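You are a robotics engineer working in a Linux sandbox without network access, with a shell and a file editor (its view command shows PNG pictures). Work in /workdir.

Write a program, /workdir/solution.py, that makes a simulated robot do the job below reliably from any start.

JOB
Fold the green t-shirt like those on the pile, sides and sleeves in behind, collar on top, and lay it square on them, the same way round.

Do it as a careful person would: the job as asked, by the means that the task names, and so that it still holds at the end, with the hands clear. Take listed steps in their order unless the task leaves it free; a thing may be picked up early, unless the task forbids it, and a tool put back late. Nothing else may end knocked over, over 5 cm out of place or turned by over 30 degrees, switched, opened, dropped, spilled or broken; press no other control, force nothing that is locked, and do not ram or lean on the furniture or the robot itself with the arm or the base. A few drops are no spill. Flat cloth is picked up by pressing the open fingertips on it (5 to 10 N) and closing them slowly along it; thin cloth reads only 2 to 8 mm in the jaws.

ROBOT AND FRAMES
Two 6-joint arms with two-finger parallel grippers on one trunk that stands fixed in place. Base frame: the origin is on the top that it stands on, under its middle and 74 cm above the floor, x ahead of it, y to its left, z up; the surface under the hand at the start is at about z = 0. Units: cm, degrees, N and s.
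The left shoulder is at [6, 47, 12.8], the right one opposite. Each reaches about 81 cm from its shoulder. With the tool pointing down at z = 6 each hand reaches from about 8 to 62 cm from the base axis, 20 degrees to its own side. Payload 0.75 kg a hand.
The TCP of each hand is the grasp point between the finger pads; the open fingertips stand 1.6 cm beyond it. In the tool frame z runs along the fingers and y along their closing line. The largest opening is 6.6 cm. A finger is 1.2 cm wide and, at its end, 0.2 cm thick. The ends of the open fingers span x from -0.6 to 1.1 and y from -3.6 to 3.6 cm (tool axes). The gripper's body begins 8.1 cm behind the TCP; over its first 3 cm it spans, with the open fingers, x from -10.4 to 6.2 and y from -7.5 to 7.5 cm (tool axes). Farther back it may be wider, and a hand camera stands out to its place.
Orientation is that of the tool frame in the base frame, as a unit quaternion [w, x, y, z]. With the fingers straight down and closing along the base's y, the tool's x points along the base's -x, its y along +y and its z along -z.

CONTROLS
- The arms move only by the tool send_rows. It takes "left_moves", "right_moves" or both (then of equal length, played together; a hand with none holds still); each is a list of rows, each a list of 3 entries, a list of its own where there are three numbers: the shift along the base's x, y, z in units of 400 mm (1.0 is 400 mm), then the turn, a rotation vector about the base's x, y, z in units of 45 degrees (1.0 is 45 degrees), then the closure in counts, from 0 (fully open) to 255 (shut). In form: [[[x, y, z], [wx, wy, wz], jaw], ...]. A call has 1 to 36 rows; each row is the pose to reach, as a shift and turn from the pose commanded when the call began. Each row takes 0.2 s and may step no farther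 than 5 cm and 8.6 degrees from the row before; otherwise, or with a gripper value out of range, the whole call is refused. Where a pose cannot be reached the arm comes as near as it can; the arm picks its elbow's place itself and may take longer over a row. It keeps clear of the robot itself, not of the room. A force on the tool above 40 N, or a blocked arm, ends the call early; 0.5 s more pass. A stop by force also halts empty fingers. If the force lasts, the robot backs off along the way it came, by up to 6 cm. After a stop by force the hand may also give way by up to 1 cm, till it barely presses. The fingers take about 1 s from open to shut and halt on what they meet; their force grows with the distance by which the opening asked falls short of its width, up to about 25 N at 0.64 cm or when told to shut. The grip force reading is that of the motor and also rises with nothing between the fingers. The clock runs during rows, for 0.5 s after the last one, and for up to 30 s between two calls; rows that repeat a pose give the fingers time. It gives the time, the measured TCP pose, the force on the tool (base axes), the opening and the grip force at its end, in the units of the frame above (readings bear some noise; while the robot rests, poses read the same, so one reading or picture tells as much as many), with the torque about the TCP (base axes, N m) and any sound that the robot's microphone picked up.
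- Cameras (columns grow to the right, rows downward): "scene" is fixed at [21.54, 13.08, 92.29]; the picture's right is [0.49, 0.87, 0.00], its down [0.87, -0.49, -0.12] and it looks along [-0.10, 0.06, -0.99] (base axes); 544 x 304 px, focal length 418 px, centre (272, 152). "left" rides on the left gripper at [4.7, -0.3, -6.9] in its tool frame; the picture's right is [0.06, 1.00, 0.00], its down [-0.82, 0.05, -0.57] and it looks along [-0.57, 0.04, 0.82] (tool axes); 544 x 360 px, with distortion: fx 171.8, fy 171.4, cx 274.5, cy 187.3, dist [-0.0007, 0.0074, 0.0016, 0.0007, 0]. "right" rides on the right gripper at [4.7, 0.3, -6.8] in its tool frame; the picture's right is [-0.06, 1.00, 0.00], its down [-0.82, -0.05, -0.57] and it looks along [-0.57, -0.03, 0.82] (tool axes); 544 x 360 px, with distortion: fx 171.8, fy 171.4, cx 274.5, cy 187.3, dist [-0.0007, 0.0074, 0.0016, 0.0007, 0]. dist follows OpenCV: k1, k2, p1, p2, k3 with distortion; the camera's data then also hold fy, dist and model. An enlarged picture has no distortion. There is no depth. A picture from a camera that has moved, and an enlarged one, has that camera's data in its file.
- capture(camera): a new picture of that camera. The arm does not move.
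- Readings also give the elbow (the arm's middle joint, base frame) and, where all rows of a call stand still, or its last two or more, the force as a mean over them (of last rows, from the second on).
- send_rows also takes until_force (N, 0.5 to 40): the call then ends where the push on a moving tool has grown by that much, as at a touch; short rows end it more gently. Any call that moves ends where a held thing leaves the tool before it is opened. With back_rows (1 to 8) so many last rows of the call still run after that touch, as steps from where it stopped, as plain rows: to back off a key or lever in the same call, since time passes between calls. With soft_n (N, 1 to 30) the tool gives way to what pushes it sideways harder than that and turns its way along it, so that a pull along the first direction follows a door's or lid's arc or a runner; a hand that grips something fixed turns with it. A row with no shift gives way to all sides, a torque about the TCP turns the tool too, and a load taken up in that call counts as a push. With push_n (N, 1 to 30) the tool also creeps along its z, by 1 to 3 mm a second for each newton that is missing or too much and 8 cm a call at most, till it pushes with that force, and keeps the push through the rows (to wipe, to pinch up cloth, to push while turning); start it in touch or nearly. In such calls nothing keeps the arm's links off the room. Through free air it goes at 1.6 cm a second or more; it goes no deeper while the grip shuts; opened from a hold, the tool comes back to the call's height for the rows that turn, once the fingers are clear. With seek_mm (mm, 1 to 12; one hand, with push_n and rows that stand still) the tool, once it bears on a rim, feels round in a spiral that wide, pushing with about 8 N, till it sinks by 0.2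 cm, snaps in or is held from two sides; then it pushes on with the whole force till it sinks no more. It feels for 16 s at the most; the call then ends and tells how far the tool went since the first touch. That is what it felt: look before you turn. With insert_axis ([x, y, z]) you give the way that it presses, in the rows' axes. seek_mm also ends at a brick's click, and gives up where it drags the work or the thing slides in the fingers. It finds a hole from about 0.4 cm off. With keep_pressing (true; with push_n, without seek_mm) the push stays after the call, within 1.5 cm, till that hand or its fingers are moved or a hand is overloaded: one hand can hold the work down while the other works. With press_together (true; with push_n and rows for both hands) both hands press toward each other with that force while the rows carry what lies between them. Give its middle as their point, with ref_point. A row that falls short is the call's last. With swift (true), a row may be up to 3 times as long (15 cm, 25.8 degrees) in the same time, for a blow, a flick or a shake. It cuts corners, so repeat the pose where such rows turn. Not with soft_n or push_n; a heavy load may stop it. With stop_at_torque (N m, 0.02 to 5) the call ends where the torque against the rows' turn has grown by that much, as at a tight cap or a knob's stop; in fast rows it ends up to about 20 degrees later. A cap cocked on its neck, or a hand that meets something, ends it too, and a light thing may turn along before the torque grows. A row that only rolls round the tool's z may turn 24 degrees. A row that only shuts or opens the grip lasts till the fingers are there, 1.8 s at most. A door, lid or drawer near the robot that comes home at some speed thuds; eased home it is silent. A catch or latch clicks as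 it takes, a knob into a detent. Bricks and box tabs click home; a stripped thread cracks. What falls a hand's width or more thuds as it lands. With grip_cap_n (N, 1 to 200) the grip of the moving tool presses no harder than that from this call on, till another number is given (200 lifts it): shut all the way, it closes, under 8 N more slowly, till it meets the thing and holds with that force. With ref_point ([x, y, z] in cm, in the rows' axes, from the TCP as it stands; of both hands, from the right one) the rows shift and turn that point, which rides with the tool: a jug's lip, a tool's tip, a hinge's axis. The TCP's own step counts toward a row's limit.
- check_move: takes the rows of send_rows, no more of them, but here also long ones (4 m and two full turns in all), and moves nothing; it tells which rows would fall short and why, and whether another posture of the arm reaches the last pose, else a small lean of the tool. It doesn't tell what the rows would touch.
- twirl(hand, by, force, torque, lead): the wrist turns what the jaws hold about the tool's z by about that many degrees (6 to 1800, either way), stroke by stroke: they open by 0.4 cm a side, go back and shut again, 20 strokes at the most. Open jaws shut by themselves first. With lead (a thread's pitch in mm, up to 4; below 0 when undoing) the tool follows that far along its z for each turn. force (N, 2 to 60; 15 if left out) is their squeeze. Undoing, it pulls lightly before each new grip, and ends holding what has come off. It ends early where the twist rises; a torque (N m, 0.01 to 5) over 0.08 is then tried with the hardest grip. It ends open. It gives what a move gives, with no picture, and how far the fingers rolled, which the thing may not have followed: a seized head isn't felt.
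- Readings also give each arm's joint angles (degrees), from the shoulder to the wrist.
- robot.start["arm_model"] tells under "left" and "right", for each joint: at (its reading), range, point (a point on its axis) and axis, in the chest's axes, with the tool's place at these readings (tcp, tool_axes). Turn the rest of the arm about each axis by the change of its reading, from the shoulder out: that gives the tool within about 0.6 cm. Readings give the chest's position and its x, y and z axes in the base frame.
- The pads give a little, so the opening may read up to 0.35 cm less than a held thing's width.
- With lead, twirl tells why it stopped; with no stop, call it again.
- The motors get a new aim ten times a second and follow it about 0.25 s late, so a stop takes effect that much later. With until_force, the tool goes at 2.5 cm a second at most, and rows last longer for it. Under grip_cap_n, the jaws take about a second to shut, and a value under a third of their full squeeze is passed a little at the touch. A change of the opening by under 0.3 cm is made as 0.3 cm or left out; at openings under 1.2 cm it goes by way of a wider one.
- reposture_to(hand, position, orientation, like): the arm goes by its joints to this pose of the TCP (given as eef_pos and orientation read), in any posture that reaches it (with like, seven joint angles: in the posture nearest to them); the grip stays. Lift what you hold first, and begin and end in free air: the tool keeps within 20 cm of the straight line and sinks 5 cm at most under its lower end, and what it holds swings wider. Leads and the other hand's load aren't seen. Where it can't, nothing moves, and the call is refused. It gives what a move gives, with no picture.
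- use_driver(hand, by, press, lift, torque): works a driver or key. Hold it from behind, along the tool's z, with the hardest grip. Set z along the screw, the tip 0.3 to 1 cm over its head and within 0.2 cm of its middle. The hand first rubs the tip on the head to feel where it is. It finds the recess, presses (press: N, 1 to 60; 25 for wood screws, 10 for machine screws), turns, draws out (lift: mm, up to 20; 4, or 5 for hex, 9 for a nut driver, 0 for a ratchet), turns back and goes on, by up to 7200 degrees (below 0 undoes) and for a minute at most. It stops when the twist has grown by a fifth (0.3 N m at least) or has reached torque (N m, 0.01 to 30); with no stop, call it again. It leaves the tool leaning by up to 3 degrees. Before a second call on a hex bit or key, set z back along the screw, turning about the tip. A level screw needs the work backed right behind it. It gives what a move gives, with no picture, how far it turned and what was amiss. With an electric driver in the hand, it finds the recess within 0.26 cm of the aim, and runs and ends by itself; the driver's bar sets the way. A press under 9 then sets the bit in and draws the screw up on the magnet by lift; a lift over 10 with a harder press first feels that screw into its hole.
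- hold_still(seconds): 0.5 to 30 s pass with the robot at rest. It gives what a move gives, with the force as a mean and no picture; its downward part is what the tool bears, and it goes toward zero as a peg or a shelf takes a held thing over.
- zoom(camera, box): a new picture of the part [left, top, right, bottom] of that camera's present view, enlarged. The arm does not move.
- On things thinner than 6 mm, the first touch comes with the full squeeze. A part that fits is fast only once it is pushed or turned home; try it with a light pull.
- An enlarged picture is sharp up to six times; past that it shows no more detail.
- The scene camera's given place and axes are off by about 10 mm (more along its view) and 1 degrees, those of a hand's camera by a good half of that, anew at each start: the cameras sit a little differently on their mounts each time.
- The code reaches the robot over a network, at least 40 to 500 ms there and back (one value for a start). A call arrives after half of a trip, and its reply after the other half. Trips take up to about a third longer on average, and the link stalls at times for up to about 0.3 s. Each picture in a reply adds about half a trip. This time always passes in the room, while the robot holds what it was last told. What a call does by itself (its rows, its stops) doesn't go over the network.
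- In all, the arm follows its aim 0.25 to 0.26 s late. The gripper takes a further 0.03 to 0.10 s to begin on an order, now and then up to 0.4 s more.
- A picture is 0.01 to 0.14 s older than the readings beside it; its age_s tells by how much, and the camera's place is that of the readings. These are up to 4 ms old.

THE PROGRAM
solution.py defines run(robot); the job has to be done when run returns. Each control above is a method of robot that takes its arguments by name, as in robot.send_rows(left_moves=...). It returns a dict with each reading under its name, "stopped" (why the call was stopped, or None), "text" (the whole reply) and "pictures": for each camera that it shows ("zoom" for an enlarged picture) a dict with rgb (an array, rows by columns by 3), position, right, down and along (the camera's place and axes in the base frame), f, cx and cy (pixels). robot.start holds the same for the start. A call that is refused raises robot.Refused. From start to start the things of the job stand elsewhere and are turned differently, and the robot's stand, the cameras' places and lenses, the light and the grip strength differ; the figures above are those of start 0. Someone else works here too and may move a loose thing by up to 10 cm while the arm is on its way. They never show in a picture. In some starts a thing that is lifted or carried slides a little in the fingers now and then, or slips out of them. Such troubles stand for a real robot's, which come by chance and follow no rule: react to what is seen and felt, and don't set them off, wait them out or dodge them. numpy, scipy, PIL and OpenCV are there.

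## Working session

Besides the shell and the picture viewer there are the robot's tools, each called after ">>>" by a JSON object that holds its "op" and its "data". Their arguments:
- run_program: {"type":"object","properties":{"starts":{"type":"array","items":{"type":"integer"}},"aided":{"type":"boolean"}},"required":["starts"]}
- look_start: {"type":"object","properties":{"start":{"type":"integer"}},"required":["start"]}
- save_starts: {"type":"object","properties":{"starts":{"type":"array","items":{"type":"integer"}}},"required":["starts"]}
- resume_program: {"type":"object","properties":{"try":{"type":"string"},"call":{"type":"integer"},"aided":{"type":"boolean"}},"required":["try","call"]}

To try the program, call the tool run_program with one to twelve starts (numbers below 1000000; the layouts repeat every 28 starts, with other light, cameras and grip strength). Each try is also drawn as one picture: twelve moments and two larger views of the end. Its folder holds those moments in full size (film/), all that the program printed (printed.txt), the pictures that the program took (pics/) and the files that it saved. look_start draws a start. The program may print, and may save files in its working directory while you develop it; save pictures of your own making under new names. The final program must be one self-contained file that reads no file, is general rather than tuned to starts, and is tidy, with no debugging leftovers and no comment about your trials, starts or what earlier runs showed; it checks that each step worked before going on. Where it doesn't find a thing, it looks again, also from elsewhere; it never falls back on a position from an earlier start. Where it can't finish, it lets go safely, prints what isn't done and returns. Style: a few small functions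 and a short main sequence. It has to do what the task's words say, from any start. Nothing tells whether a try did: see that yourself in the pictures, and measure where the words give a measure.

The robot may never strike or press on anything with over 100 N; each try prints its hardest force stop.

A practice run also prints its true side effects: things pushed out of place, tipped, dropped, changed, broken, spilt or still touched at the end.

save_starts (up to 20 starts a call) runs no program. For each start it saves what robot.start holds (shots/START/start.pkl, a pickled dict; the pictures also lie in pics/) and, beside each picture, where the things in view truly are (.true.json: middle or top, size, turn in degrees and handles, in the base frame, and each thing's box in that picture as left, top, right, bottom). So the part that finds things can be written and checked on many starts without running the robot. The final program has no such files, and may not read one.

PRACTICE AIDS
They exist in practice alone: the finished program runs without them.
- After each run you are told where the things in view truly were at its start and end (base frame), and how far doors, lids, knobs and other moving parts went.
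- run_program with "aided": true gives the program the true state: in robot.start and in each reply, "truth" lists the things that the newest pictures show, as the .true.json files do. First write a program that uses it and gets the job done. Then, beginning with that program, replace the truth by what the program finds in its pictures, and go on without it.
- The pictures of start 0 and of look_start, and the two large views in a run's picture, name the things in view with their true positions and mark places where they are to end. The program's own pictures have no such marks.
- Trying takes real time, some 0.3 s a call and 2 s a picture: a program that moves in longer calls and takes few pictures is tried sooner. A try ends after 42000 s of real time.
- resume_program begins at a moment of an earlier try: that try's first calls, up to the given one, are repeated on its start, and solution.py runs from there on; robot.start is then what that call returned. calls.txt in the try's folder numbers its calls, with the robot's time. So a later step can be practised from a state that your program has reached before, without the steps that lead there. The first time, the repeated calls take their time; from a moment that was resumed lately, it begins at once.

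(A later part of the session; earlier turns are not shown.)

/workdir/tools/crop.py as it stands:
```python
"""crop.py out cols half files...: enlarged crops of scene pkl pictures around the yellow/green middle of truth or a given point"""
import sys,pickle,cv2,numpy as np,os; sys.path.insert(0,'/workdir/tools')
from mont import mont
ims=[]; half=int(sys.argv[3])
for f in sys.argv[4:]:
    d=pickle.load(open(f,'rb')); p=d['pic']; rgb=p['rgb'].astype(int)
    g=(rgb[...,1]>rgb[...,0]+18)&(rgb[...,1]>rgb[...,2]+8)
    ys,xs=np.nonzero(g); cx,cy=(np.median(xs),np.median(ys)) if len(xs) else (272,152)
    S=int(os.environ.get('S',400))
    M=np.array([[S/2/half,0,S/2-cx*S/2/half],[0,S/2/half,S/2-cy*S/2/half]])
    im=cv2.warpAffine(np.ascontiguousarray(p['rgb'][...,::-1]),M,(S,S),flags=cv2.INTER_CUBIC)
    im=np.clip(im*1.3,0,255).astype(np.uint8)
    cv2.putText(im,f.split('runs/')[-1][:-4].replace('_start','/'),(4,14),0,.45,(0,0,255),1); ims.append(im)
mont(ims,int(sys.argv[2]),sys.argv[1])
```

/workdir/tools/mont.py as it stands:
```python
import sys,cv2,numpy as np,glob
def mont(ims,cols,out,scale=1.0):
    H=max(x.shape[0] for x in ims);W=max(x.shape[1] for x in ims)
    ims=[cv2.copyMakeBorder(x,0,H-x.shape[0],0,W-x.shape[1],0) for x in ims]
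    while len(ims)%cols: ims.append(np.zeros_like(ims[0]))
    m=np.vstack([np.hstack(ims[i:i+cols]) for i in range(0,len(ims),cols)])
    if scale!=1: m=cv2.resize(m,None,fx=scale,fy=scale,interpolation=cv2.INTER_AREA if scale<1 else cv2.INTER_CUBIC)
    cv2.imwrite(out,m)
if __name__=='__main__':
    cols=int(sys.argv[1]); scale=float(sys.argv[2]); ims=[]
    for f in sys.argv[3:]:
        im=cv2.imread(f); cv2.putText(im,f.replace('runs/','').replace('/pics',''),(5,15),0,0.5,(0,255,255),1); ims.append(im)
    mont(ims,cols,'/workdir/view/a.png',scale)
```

```bash
cd /workdir && for s in 4 5 6 22; do grep 'own=' runs/012_start$s/log.txt | tail -1; done; echo; for s in 1 22 25 10 14 27 3 5 23 7 9 4; do python3 - $s <<'EOF'
import sys,pickle,glob,numpy as np
s=sys.argv[1]
f=sorted(glob.glob(f'/workdir/runs/015_start{s}/*layonpile.survey_scene.pkl'))[0]
d=pickle.load(open(f,'rb')); g=[t for t in d['truth'] if 'green' in t['name']][0]
c=np.array(g['own_corners'])[:,:2]; n=np.array(g['neck'])[:2]; u=np.array([np.cos(.21),np.sin(.21)]); l=np.array([-u[1],u[0]])
print(s,[((p-n)@u).round(1).item() for p in c],[((p-n)@l).round(1).item() for p in c], n, g.get('size'))
EOF
done; S=330 python3 tools/crop.py view/a.png 5 125 $(for s in 1 22 25 10 14 27 5 23 7 9; do ls runs/015_start$s/*layonpile.survey_scene.pkl | head -1; done)
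```

```text
      own=[[20.2, -15.6, 3.9], [25.2, -35.6, 0.7], [21.7, -35.3, 4.4], [24.5, -21.4, 4.9]] neck=[25.1, -30.5, 2.7]
      own=[[26.3, -11.5, 5.1], [29.5, -24.1, 5.3], [23.7, -21.5, 5.4], [21.6, -26.1, 4.6]] neck=[26.5, -17.3, 5.7]
      own=[[27.2, -20.2, 3.9], [24.9, -31.4, 2.5], [19.8, -24.9, 5.2], [21.4, -30.3, 5.1]] neck=[26.2, -29.8, 1.4]
      own=[[13.6, -20.3, 5.0], [13.6, -38.9, 1.4], [13.7, -31.4, 4.9], [10.4, -24.7, 4.8]] neck=[16.4, -25.3, 3.9]

1 [-47.3, -46.4, -9.0, -13.8] [1.9, -6.2, 3.3, -7.8] [51.3 16.5] None
22 [-46.0, -48.2, -11.4, -10.9] [1.5, -7.0, 5.4, -8.1] [51.7 16.2] None
25 [-47.2, -46.1, -8.6, -12.0] [1.2, -7.5, 0.9, -9.8] [51.  17.7] None
10 [-44.6, -46.7, -9.5, -9.4] [-0.9, -7.7, 2.6, -5.5] [51.2 20.8] None
14 [-46.4, -45.5, -8.9, -11.7] [1.4, -4.8, 1.9, -6.6] [52.1 17.2] None
27 [-46.3, -46.7, -9.4, -10.8] [-0.1, -7.9, 3.3, -8.9] [51.2 17.5] None
3 [-46.4, -45.5, -8.3, -11.0] [1.4, -7.9, 3.5, -6.9] [51.9 16.1] None
5 [-47.5, -44.3, -7.0, -13.6] [6.3, -3.4, 4.1, -6.5] [50.5 17.4] None
23 [-45.3, -47.2, -10.7, -9.2] [5.3, -2.7, 8.8, -2.7] [51.3 13.8] None
7 [-45.0, -42.3, -8.8, -9.6] [-0.3, -5.8, 4.1, -7.8] [49.9 15.4] None
9 [-47.3, -46.1, -8.5, -12.0] [1.1, -5.3, 3.1, -9.2] [50.9 17.1] None
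4 [-46.5, -47.5, -10.3, -10.4] [1.1, -6.8, 4.5, -8.7] [52.  15.2] None
```

View /workdir/view/a.png

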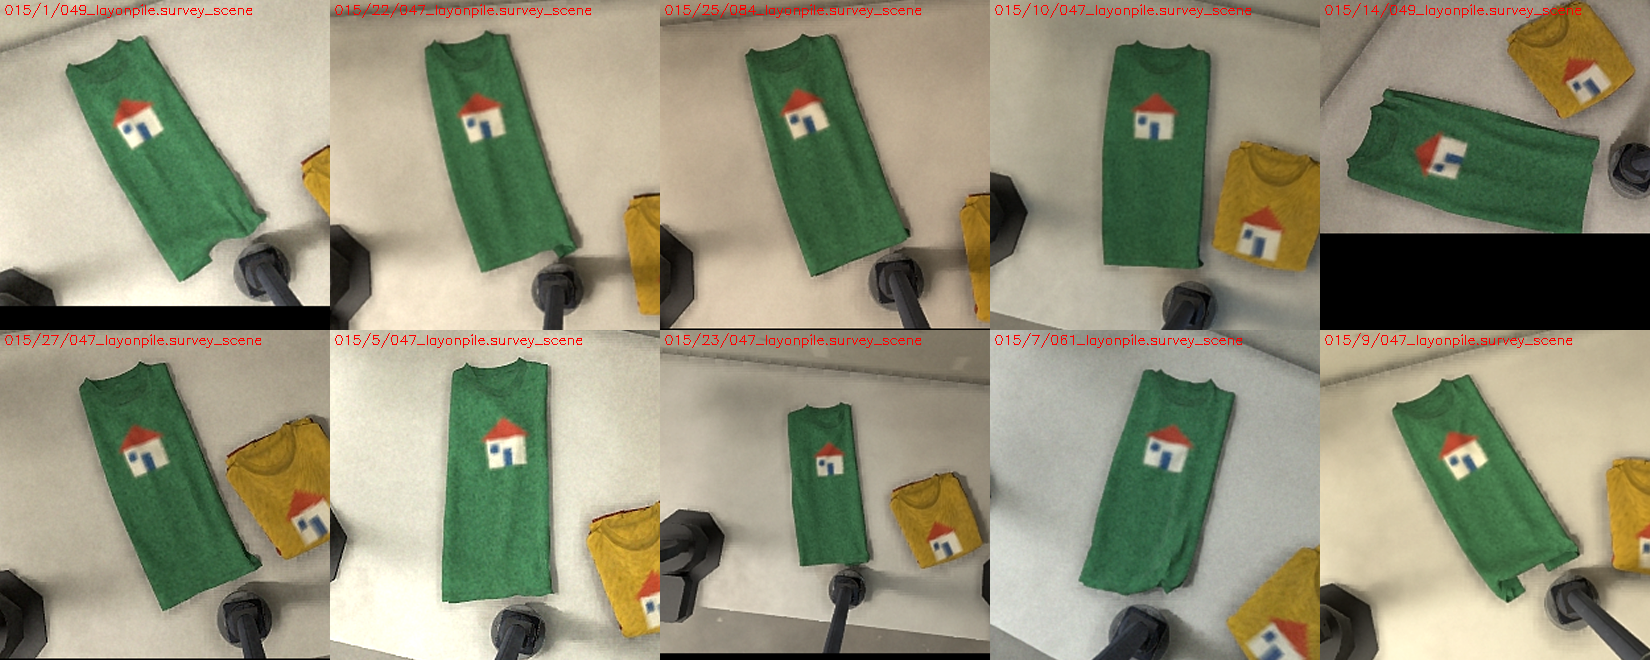

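```bash
cd /workdir; ls; ls runs | tail -30; wc -l src/*; cat build.sh; cat src/a_head.py
```

```text
__pycache__
build.sh
dev
pics
runs
shots
solution.py
src
src_012
start0
tools
view
012_start2
012_start22
012_start23
012_start25
012_start3
012_start4
012_start5
012_start6
012_start7
012_start9
013_start1
013_start10
013_start11
013_start23
013_start25
013_start3
014_start1
014_start25
015_start1
015_start10
015_start14
015_start22
015_start23
015_start25
015_start27
015_start3
015_start4
015_start5
015_start7
015_start9
  142 src/a_head.py
  167 src/b_vision.py
  104 src/c_find.py
  189 src/d_motion.py
  173 src/e_steps.py
   15 src/y_variants.py
   55 src/z_dbg.py
  845 total
#!/bin/bash
# ./build.sh dev | final
cd /workdir
if [ "$1" = final ]; then cat src/[a-e]_*.py | grep -v '#DBG' > ${2:-solution.py}; else cat src/[a-z]_*.py > ${2:-solution.py}; fi
python3 -m py_compile ${2:-solution.py} && wc -l ${2:-solution.py}
"""Fold the heaped green t-shirt like those on the pile and lay it square on them.

The shirt is hung by a sleeve, spread front up between that sleeve and the opposite hem,
hung by one side and laid in an S so that both sides end up behind, and then taken by its
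middle and drawn onto the pile, which rolls the hem half under.
"""
import re
from collections import namedtuple

import cv2
import numpy as np
from scipy.ndimage import map_coordinates
from scipy.optimize import least_squares
from scipy.spatial.transform import Rotation

HANDS = ('left', 'right')
SHOULDER = {'left': np.array([6, 47, 12.8]), 'right': np.array([6, -47, 12.8])}
UPPER_ARM, FOREARM, HAND_LENGTH, TCP_TO_TIPS = 30.59, 30.0, 21.57, 1.6
DOWN = Rotation.from_matrix(np.diag([-1., 1, -1]))
FINGERTIP = np.array([0.72, 0.12, 0])       # corner of a shut fingertip that its camera sees
FULL_OPENING = 6.6
HAND_BALLS = np.array([[0, -2, -6.5, 2.2], [0, 2, -6.5, 2.2], [0, -5, -11, 2.8], [0, 5, -11, 2.8], [0, 0, -11, 3],
                       [-8, 0, -11.6, 3], [-4, 0, -12, 2.2], [4.7, 0, -8.8, 2], [0, 0, -16, 3.4]])
ARM_RADII = np.array([3.8, 3.2, 3.2, 3.2, 3.2, 3.5, 4.5])     # from the wrist to the elbow
WALL_X, WALL_Y, POST_RADIUS, MARGIN = 56.5, -62.5, 1.5, 2.2
BASE_RADIUS, BASE_TOP, SHOULDER_RADIUS, SHOULDER_TOP = 9.5, 6.8, 4.8, 11

CELL = 0.25                                 # top views of the table, in cm
ORIGIN = np.array([-18., -56.])
GRID = ORIGIN + CELL * np.dstack(np.mgrid[:320, :500])
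PILE_TOP = 4.1

NARROW = 4.4                                # opening that gathers a small pleat
HEM_FLAP, SHOULDER_FLAP = 7.5, 6.2          # where the side fold leaves the hem's corner and the neck
DIAGONAL, SIDE = 47.5, 43                   # spans of the hands, from the hem to the sleeve and to the shoulder
WIDTH = {'left': 22.4, 'right': 21.0}       # cloth between the side folds, at the shoulders and the hem
STRIP_BEARING, STRIP_X = 12, 10
FOLD_AT = 24                                # cloth above the cross fold
FOLD_BACK = 9.8                             # the fingertips end this far behind the pile's middle
CROSS_OPENING, INSET, FORCE, PEEL, BRUSH, FIRST_LINE, END_LEAN, TAUT, RIGHT_LEAN = 4.4, 3, 6, 0, 1.5, 0, 30, 3, 25
PARK = {'left': np.array([30, 52, 22, -50, 0, 0.]), 'right': np.array([40, -47, 18, 0, 0, 0.])}

Oblong = namedtuple("Oblong", "middle up length width sticks_out")


class Failed(Exception):
    """A step did not work."""


class Hidden(Failed):
    """A picture does not show what is wanted."""


# ---------------------------------------------------------------- geometry

def unit(v):
    return np.asarray(v, float) / np.linalg.norm(v)


def heading(angle):
    return np.array([np.cos(np.radians(angle)), np.sin(np.radians(angle))])


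def bearing(v):
    return np.degrees(np.arctan2(v[1], v[0]))


def wrap(angle, period=360):
    return (angle + period / 2) % period - period / 2


def left_of(v):
    return np.array([-v[1], v[0]])


def pose(xy, z, yaw, lean=0, towards=0):
    """The fingertips' x, y, z, the turn about the vertical, and the lean of the fingers towards x and y."""
    return np.r_[xy[:2], z, yaw, lean * heading(towards)]


def rotation(p):
    p = np.asarray(p, float)
    lean = np.stack([p[..., 5], -p[..., 4], 0 * p[..., 3]], -1)
    return (Rotation.from_rotvec(lean, degrees=True)
            * Rotation.from_rotvec(p[..., 3:4] * [0, 0, 1], degrees=True) * DOWN)


def read_pose(reply, hand, near_yaw=0):
    turn = Rotation.from_quat(np.roll(reply[hand + '_orientation'], -1))
    fingers = turn.apply([0, 0, 1])
    tips = reply[hand + '_eef_pos'] + TCP_TO_TIPS * fingers
    p = pose(tips, tips[2], 0, np.degrees(np.arccos(np.clip(-fingers[2], -1, 1))), bearing(fingers))
    p[3] = near_yaw + wrap(bearing((rotation(p).inv() * turn).apply([1, 0, 0])) * -1 - near_yaw)
    return p


def shifted(p, xy=(0, 0), z=0):
    return p + np.r_[xy, z, 0, 0, 0]


def arm_shape(hand, p):
    """Balls (x, y, z, radius) that cover a hand and its forearm, and how far the joints are past their limits."""
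    turn = rotation(p).as_matrix()
    wrist = p[:3] - SHOULDER[hand] - HAND_LENGTH * turn[:, 2]
    span = np.linalg.norm(wrist)
    corner = (UPPER_ARM ** 2 + span ** 2 - FOREARM ** 2) / (2 * UPPER_ARM * span)
    rise = np.arcsin(wrist[2] / span) + np.arccos(min(corner, 1))
    elbow = UPPER_ARM * np.r_[np.cos(rise) * unit(wrist[:2]), np.sin(rise)]
    bend = np.degrees(np.arccos(np.clip(unit(wrist - elbow) @ turn[:, 2], -1, 1)))
    centres = np.vstack([p[:3] + HAND_BALLS[:, :3] @ turn.T, SHOULDER[hand] + np.linspace(wrist, elbow, len(ARM_RADII))])
    return (np.column_stack([centres, np.r_[HAND_BALLS[:, 3], ARM_RADII]]),
            [span - 59, 13 - np.hypot(*wrist[:2]), (bend - 121) / 4, (13 - np.degrees(rise)) / 4])


def strain(poses):
    """By how many cm these poses are out of reach or too near the table, walls, robot or each other."""
    faults, arms = [], []
    for hand, p in poses.items():
        balls, limits = arm_shape(hand, p)
        x, y, z, radius = balls.T
        out = np.linalg.norm(balls[:, :2] - SHOULDER[hand][:2], axis=1)
        gaps = np.array([np.hypot(x, y) - POST_RADIUS, np.hypot(out, np.maximum(z - SHOULDER_TOP, 0)) - SHOULDER_RADIUS,
                         np.hypot(np.maximum(out - BASE_RADIUS, 0), np.maximum(z - BASE_TOP, 0))])
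        faults += [limits, x + radius - WALL_X, WALL_Y + radius - y, np.clip(1.4 * p[2], p[2], 7.5) + radius - z,
                   MARGIN + radius - gaps.min(0)]
        arms.append(balls)
    if len(arms) == 2:
        one, other = arms[0][:, None], arms[1]
        faults.append((one[..., 3] + other[:, 3] + MARGIN - np.linalg.norm((one - other)[..., :3], axis=2)).ravel())
    return np.maximum(np.concatenate(faults), 0)


def cleared(wanted, others=(), change=None):
    """The wanted poses, turned and leant just enough to be free of strain, and that change of their angles."""
    def changed(angles):
        return {h: wanted[h] + np.r_[0, 0, 0, a] for h, a in zip(wanted, angles.reshape(-1, 3))}

    give = np.tile([18, 30, 30], len(wanted))
    change = least_squares(lambda angles: np.r_[angles / give, 4 * strain(dict(others, **changed(angles)))],
                           0 * give if change is None else change, method='lm', xtol=1e-3, ftol=1e-3).x
    return changed(change), change
```

```bash
cd /workdir; cat src/d_motion.py src/e_steps.py
```

```text
# ---------------------------------------------------------------- moving

def rows_needed(start, goal, step, turn):
    shift = np.linalg.norm((goal - start)[:, :3], axis=1)
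    angle = np.maximum(np.degrees((rotation(goal) * rotation(start).inv()).magnitude()), abs(goal - start)[:, 3])
    return max(1, int(np.ceil(max(shift.max() / step, angle.max() / turn))))


def tcp(p):
    return p[:3] - rotation(p).apply([0, 0, TCP_TO_TIPS])


class Arms:
    """Both arms. A leg of a move is a dict with a pose for each moving hand, and maybe step or rows."""

    def __init__(self, robot):
        self.robot, self.reading = robot, robot.start
        self.aim = {hand: read_pose(robot.start, hand) for hand in HANDS}
        self.closure = dict.fromkeys(HANDS, 0)
        self.mount = dict.fromkeys(HANDS)
        self.holding, self.scene_offsets = set(), []

    def at(self, hand):
        return read_pose(self.reading, hand, self.aim[hand][3])

    def opening(self, hand):
        return self.reading[hand + '_gripper_width']

    def plan(self, legs, swift=False):
        hands, pace = [h for h in HANDS if any(h in leg for leg in legs)], 3 if swift else 1
        track = [np.array([self.aim[h] for h in hands])]
        goal, change = track[0], None
        for leg in legs:
            start, goal = goal, np.array([leg.get(h, p) for h, p in zip(hands, goal)])
            count = max(leg.get('rows', 1), rows_needed(start, goal, leg.get('step', 4.6 * pace), 7.8 * pace))
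            for row in np.linspace(start, goal, count + 1)[1:]:
                row, change = cleared(dict(zip(hands, row)), self.aim, change)
                STRAINS.append((strain({**self.aim, **row}).max(), stage(), row, change)) #DBG
                if strain({**self.aim, **row}).max() > 3:
                    raise Failed('there is no room for the arms')
                row = np.array(list(row.values()))
                track += list(np.linspace(track[-1], row, rows_needed(track[-1], row, 4.7 * pace, 8.4 * pace) + 1)[1:])
        return [dict(zip(hands, row)) for row in track[1:]]

    def moves(self, rows):
        return {h + '_moves': [[((tcp(row[h]) - tcp(self.aim[h])) / 40).tolist(),
                                ((rotation(row[h]) * rotation(self.aim[h]).inv()).as_rotvec(degrees=True) / 45).tolist(),
                                self.closure[h]] for row in rows] for h in rows[0]}

    def can(self, *legs):
        """Whether the arms reach these legs and keep clear of the robot."""
        rows = self.plan(legs, swift=True)
        return 'fall short' not in self.robot.check_move(**self.moves(rows[-36:]))['text']

    def move(self, *legs, trust=0.6, swift=False):
        """Plays the legs. The soft arms trail; trust is the share of that which later moves make up for."""
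        rows = self.plan(legs, swift)
        for _ in range(8 + len(rows) // 36):
            self.reading = self.robot.send_rows(**self.moves(rows[:36]), swift=swift)
            short = re.search(r'as far as the arm can: row (\d+)', self.reading['text'])
            done = int(short[1]) if short else 36
            self.aim.update(rows[:done][-1])
            share = 1 if short or self.reading['stopped'] else trust * (done >= len(rows))
            self.aim.update({h: self.aim[h] + share * (self.at(h) - self.aim[h]) for h in rows[0]})
            lost = {h for h in self.holding if self.opening(h) < 0.05}
            self.holding -= lost
            if lost or self.reading['stopped']:
                raise Failed('the cloth slipped from the fingers' if lost else self.reading['stopped'])
            if done >= len(rows):
                return
            rows = self.plan(rows[done:], swift)
        raise Failed('the arms do not get there')

    def set_jaws(self, hands, opening, now=True):
        """Opens or shuts the fingers, at once or during the next move."""
        self.holding -= set(hands)
        self.closure.update(dict.fromkeys(hands, round(255 * (1 - opening / FULL_OPENING))))
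        if now:
            self.reading = self.robot.send_rows(**self.moves([{h: self.aim[h] for h in hands}]))

    def press_and_shut(self, hands, force):
        """Presses the fingertips straight down and shuts them."""
        moves = self.moves([{h: self.aim[h] for h in hands}] * 8)
        for rows in moves.values():
            rows[-1][2] = 255
        self.reading = self.robot.send_rows(**moves, push_n=force, insert_axis=[0, 0, -1])
        self.closure.update(dict.fromkeys(hands, 255))
        self.aim.update({h: self.at(h) for h in hands})

    def picture(self, camera):
        picture = dict(self.robot.capture(camera=camera)['pictures'][camera])
        picture.update(colour_masks(picture['rgb']))
        if camera in HANDS:
            at, opening = self.at(camera), self.opening(camera)
            if self.mount[camera] is None and opening > 4:
                self.mount[camera] = mount_error(picture, at, opening)
            if self.mount[camera] is not None:
                picture['position'] = picture['position'] + rotation(at).apply(self.mount[camera])
            picture['tips'] = at[:3] + rotation(at).apply(fingertips(opening))
        return picture


def park(arms, *hands):
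    """Takes open hands up and out of the scene camera's way."""
    arms.set_jaws(hands, FULL_OPENING, now=False)
    up = {h: shifted(arms.aim[h], (max(0, 20 - arms.aim[h][0]) / 2, 0), max(0, 18 - arms.aim[h][2])) for h in hands}
    arms.move(up, {h: PARK[h] for h in hands})


def overlook(hand, spot):
    """A pose from which the hand's camera sees a spot from high up."""
    x, side = np.clip(spot[0] - 4, 4, 36), np.sign(SHOULDER[hand][1])
    nearest = abs(SHOULDER[hand][1]) - np.sqrt(36 ** 2 - (x - SHOULDER[hand][0]) ** 2)
    return pose((x, side * max(side * spot[1], nearest, 15)), 38.5, 0)


def survey(arms, find, hand, spot, thing='shirt', z=0.5):
    """A view and what is found in it: the scene camera's or, where that is blocked, a hand's."""
    view = View(arms.picture('scene'), thing, z, arms.scene_offsets)
    for aside in (0, -7, 7):
        try:
            return view, find(view)
        except Hidden:
            seen = GRID[view.patch]
            spot = seen.mean(0) if len(seen) * CELL ** 2 > 150 else spot
        arms.set_jaws([hand], FULL_OPENING, now=False)
        arms.move({hand: shifted(arms.aim[hand], z=max(0, 18 - arms.aim[hand][2]))},
                  {hand: overlook(hand, np.add(spot, (aside, 0)))})
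        view = View(arms.picture(hand), thing, z)
    return view, find(view)


def level_grips(xy, yaw, lean):
    """Poses with both fingertips on the table at xy, those nearest to the wanted yaw and lean first."""
    options = [(turn, tilt) for turn in range(-60, 61, 10) for tilt in range(-36, 49, 4)]
    for turn, tilt in sorted(options, key=lambda o: 1.2 * abs(o[0]) + abs(o[1] - lean)):
        p = pose(xy, 0, yaw + turn, tilt, yaw + turn)
        lowest_edge = rotation(p).apply([0.25 + 0.85 * np.clip(tilt / 6, -1, 1), 0, 0])
        yield shifted(p, -lowest_edge[:2], -lowest_edge[2])


def choose_grips(arms, grips):
    """For each hand the best grip that it can come down to, next to the hand before it."""
    chosen = {}
    for hand, grip in grips.items():
        for p in level_grips(*grip):
            heights = [{h: shifted(q, z=z) for h, q in {**chosen, hand: p}.items()} for z in (2, -1)]
            if all(strain(poses).max() < 0.3 for poses in heights) and arms.can(*heights):
                chosen[hand] = p
                break
        else:
            raise Failed(f'the {hand} hand cannot get there')
    return chosen


def line_up(arms, view, places, choose):
    """Hovers over places in a view and returns the poses that meet them; choose gives poses for places as read."""
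    offsets = {h: view.expected_offset(h, xy) for h, xy in places.items()}
    for height, search in ((7, 7 if view.offsets else 11), (3, 3)):
        poses = choose({h: xy - offsets[h] for h, xy in places.items()})
        far = any(np.linalg.norm((arms.aim[h] - p)[:2]) > 12 for h, p in poses.items())
        arms.move(*[{h: shifted(p, z=z) for h, p in poses.items()} for z in [height + 8] * far + [height]])
        for hand in places:
            offset, agreement = register(view, arms.picture(hand), offsets[hand], search)
            poses[hand], offsets[hand] = shifted(poses[hand], offsets[hand] - offset), offset
            say('REG', hand, height, offset.round(1), round(agreement, 2)) #DBG
    view.offsets += [(h, xy, offsets[h]) for h, xy in places.items()]
    return poses


def pinch(arms, view, grips, opening, thickness, force=6, above=1.0):
    """Picks the cloth up at places in a view; grips gives each hand's place, yaw and lean."""
    arms.set_jaws(grips, opening, now=False)
    poses = line_up(arms, view, {h: grip[0] for h, grip in grips.items()},
                    lambda places: choose_grips(arms, {h: (xy, *grips[h][1:]) for h, xy in places.items()}))
    arms.move({'step': 1, **{h: shifted(p, z=above) for h, p in poses.items()}})
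    arms.press_and_shut(grips, force)
    say('GRASP', {h: (p.round(1).tolist(), (arms.at(h) - p)[:3].round(1).tolist(), arms.opening(h)) for h, p in poses.items()}) #DBG
    if min(map(arms.opening, grips)) < thickness:
        return None
    arms.holding |= set(grips)
    return poses


def release(arms, hands, opening=FULL_OPENING):
    """Opens the fingers and draws them up out of the cloth."""
    arms.set_jaws(hands, opening)
    arms.move({h: shifted(arms.aim[h], -4 * rotation(arms.aim[h]).apply([0, 0, 1])[:2], 8) for h in hands})

# ---------------------------------------------------------------- the steps

def both(x, z, y, span, lean=0, **options):
    """A leg that holds the cloth between the hands, which lean away from their shoulders."""
    leg = dict(options)
    for hand, side in zip(HANDS, (1, -1)):
        xy = np.array([x, y + side * span / 2])
        leg[hand] = pose(xy, z, -90 * side, lean, bearing(xy - SHOULDER[hand][:2]))
    return leg


def take_sleeve(arms):
    """The left hand takes the sleeve that sticks out of the heap."""
    for _ in range(4):
        view, (tip, out) = survey(arms, find_tip, 'left', (16, 14), z=1.5)
        if pinch(arms, view, {'left': (tip - 2.5 * out, bearing(-out), 0)}, FULL_OPENING, 0.15):
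            return
        release(arms, ['left'])
        park(arms, 'left')
    raise Failed('the sleeve could not be picked up')


def lay_in_line(arms, attempt):
    """Hangs the shirt from the left hand and draws it out along the table, each attempt from another side."""
    (x, y), twist = (((35, -7), 0), ((17, 0), 20), ((35, -7), 30), ((15, 6), -20), ((46, 0), 0))[(attempt + FIRST_LINE) % 5]
    if attempt:
        arms.move({'left': pose((36, 30), 42, -90), 'right': PARK['right']}, {'left': pose((30, 14), 62, -90)})
        arms.move(*[{'left': pose((30, 14 + 12 * (k % 2)), 62 - 10 * (k % 2), -90)} for k in range(1, 7)], swift=True)
    else:
        arms.move({'left': shifted(arms.aim['left'], (4, 0), 16)}, {'left': pose((24, 10), 39, -40)})
    arms.move({'left': pose((x, y), 61, twist - 60)}, {'rows': 3},
              *[{'left': pose(p, p[2], yaw)} for *p, yaw in
                ((19 + x / 2, 10 + y / 2, 51, twist - 70), (38, 27, 38.5, twist - 80),
                 (38, 47, 20.5, twist / 2 - 90), (38, 59, 3.4, -90))])


def take_hem(arms):
    """The right hand takes the hem near the corner that hangs lowest from the held sleeve."""
    for attempt in range(5):
        lay_in_line(arms, attempt)
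        for _ in range(2):
            try:
                view, (corner, along) = survey(arms, lambda v: find_hem(v, arms.at('left')[:2]), 'right', (34, 10))
            except Failed as trouble:
                print(trouble)
                break
            spot = corner + HEM_FLAP * along - 1.7 * left_of(along)
            if pinch(arms, view, {'right': (spot, bearing(along) - 90, 0)}, NARROW, 0.2):
                return
            release(arms, ['right'])
            park(arms, 'right')
    raise Failed('the hem could not be picked up')


def spread(arms):
    """Hangs the shirt between sleeve and hem, draws it flat and lets go of the sleeve."""
    arms.move(both(40, 16.5, 26, DIAGONAL - 2), both(51.5, 35, 14, DIAGONAL - 1, 35), {'rows': 2},
              both(42, 25.5, 13, DIAGONAL - 0.5, 10), both(30, 14.5, 10, DIAGONAL),
              {'left': pose((14, 32), 2.4, -90), 'right': pose((14, 32 - DIAGONAL), 8, 90)})
    release(arms, ['left'])
    arms.move({'left': pose((24, 40), 20, -90)}, {'left': PARK['left']})


def take_shoulder(arms):
    for _ in range(3):
        view, (neck, along) = survey(arms, find_shoulder, 'left', (34, 15))
        spot = neck + SHOULDER_FLAP * along - 1.5 * left_of(along)
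        if pinch(arms, view, {'left': (spot, wrap(bearing(along) + 45) - 135, 0)}, NARROW, 0.2):
            return
        release(arms, ['left'])
        park(arms, 'left')
    raise Failed('the shoulder could not be picked up')


def fold_sides(arms, pile_cells):
    """Hangs the shirt by one fold line and lays it down in an S beside the pile, so that both sides lie behind."""
    up = heading(STRIP_BEARING)
    across = left_of(up)
    clear = (pile_cells @ across).max() + 3
    corner = np.array([STRIP_X, max(-2, (clear - STRIP_X * across[0]) / across[1])])

    def leg(aside, height, share=0, back=0, span=SIDE, lean=0, **options):
        """Both hands so far aside of the fold line and so high, plus a share of the width for each."""
        for hand, end in zip(HANDS, (1, -1)):
            xy = corner + (SIDE / 2 + end * span / 2 - back) * up + (aside + share * WIDTH[hand]) * across
            options[hand] = pose(xy, height + max(share, 0) * WIDTH[hand], STRIP_BEARING - 90 * (1 + end),
                                 lean * (hand == 'right'), STRIP_BEARING + 90)
        return options

    arms.move(leg(6, 23, span=SIDE - 4), leg(1, 43, span=SIDE - 1), leg(-10, 43, back=3), {'rows': 3}, trust=0)
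    snap(arms, 'scene', 'sidehang') #DBG
    arms.move(leg(-9, 35.5, back=3), leg(10, 28.5), leg(-4, 1.9, 1, step=3), leg(0, 0.6, 1, step=3),
              leg(0, 2.5, 0.5, lean=END_LEAN, step=3), leg(0, 2.9, 0.15, lean=END_LEAN, step=3),
              leg(0, 1.4, lean=END_LEAN, step=2), trust=0)
    release(arms, HANDS, NARROW)
    park(arms, *HANDS)


def drop_poses(places, pile):
    """Poses with the fingertips just over the pile, the left hand reaching round the robot's post."""
    turn = bearing(pile.up)
    return cleared({'left': pose(places['left'], PILE_TOP + 1, turn - 105, 40, bearing(places['left'] - (14, 2))),
                    'right': pose(places['right'], PILE_TOP + 1, turn + 75, RIGHT_LEAN, turn + 190)})[0]


def carry(arms, grips, drops, strip, pile):
    """Lifts the pinched middle of the strip till both halves hang, and lays them on the pile from its collar edge."""
    hang = FOLD_AT - CROSS_OPENING / 2

    def over_pile(ahead, height, **options):
        return dict(options, **{h: shifted(p, ahead * pile.up, height - 1) for h, p in drops.items()})

    arms.move(*[{'step': 3.5, **{h: shifted(p, share * PEEL * strip.up, z) for h, p in grips.items()}}
                for share, z in ((0.4, 12), (1, hang), (1, hang + PILE_TOP + 2))], {'rows': 2})
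    snap(arms, 'scene', 'hang') #DBG
    arms.move(over_pile(hang + 6, hang + 2, step=3.5), over_pile(hang + 6, hang - BRUSH, step=2), {'rows': 2})
    snap(arms, 'scene', 'carry') #DBG
    arms.move(over_pile(hang - BRUSH - TAUT, hang - BRUSH, step=2.5), over_pile(12 - TAUT, 12, step=2.5))
    snap(arms, 'scene', 'half') #DBG
    arms.move(over_pile(1.5, 4, step=2.5), over_pile(0, 1, step=2))
    arms.move(drops)


def lay_on_pile(arms):
    strip_view, strip = survey(arms, find_folded, 'left', (30, 12), z=1)
    say('STRIP', strip) #DBG
    pile_view, pile = survey(arms, find_pile, 'right', (16, -22), 'pile', PILE_TOP - 0.6)
    say('PILE', pile) #DBG
    half = strip.width / 2 - INSET
    fold = strip.middle + (strip.length / 2 - FOLD_AT) * strip.up
    end = pile.middle - FOLD_BACK * pile.up
    middle = end - pile_view.expected_offset('right', end)
    room = next(r for r in np.arange(half, 0, -0.25)
                if np.linalg.norm(middle - r * left_of(pile.up) - SHOULDER['right'][:2]) > BASE_RADIUS + 5.5)
    sides = {'left': half, 'right': -room}
    arms.set_jaws(HANDS, CROSS_OPENING, now=False)
    arms.move({'left': pose((26, -2), 20, -100), 'right': pose((28, -32), 20, 70)})
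    drops = line_up(arms, pile_view, {h: end + s * left_of(pile.up) for h, s in sides.items()},
                    lambda places: drop_poses(places, pile))
    say('DROPS', {h: p.round().tolist() for h, p in drops.items()}, strain(drops).max().round(2)) #DBG
    arms.move({h: shifted(p, (8, 0), 12) for h, p in drops.items()})
    grips = pinch(arms, strip_view, {h: (fold + s * left_of(strip.up), bearing(strip.up) - 90 * np.sign(s), 28 + 4 * (INSET > 4))
                                     for h, s in sides.items()}, CROSS_OPENING, 0.1, FORCE, above=1.5)
    if not grips:
        raise Failed('the strip could not be picked up')
    snap(arms, 'scene', 'pinched') #DBG
    carry(arms, grips, drops, strip, pile)
    snap(arms, 'scene', 'placed') #DBG
    release(arms, HANDS, 3)
    arms.move({h: shifted(arms.aim[h], (14, 0), 7) for h in HANDS},
              {'left': pose((30, 14), 26, -60), 'right': pose((36, -38), 24, 40)})
    park(arms, *HANDS)


def run(robot):
    arms = Arms(robot)
    try:
        park(arms, *HANDS)
        for hand in HANDS:
            arms.picture(hand)
        view, pile = survey(arms, find_pile, 'right', (16, -22), 'pile', PILE_TOP - 0.6)
        park(arms, 'right')
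        take_sleeve(arms)
        take_hem(arms)
        spread(arms)
        take_shoulder(arms)
        fold_sides(arms, GRID[view.patch] - view.expected_offset('right', pile.middle))
        lay_on_pile(arms)
        snap(arms, 'scene', 'end') #DBG
    except Failed as trouble:
        say('FAILED', trouble); snap(arms, 'scene', 'failed') #DBG
        print('Not done:', trouble)
```

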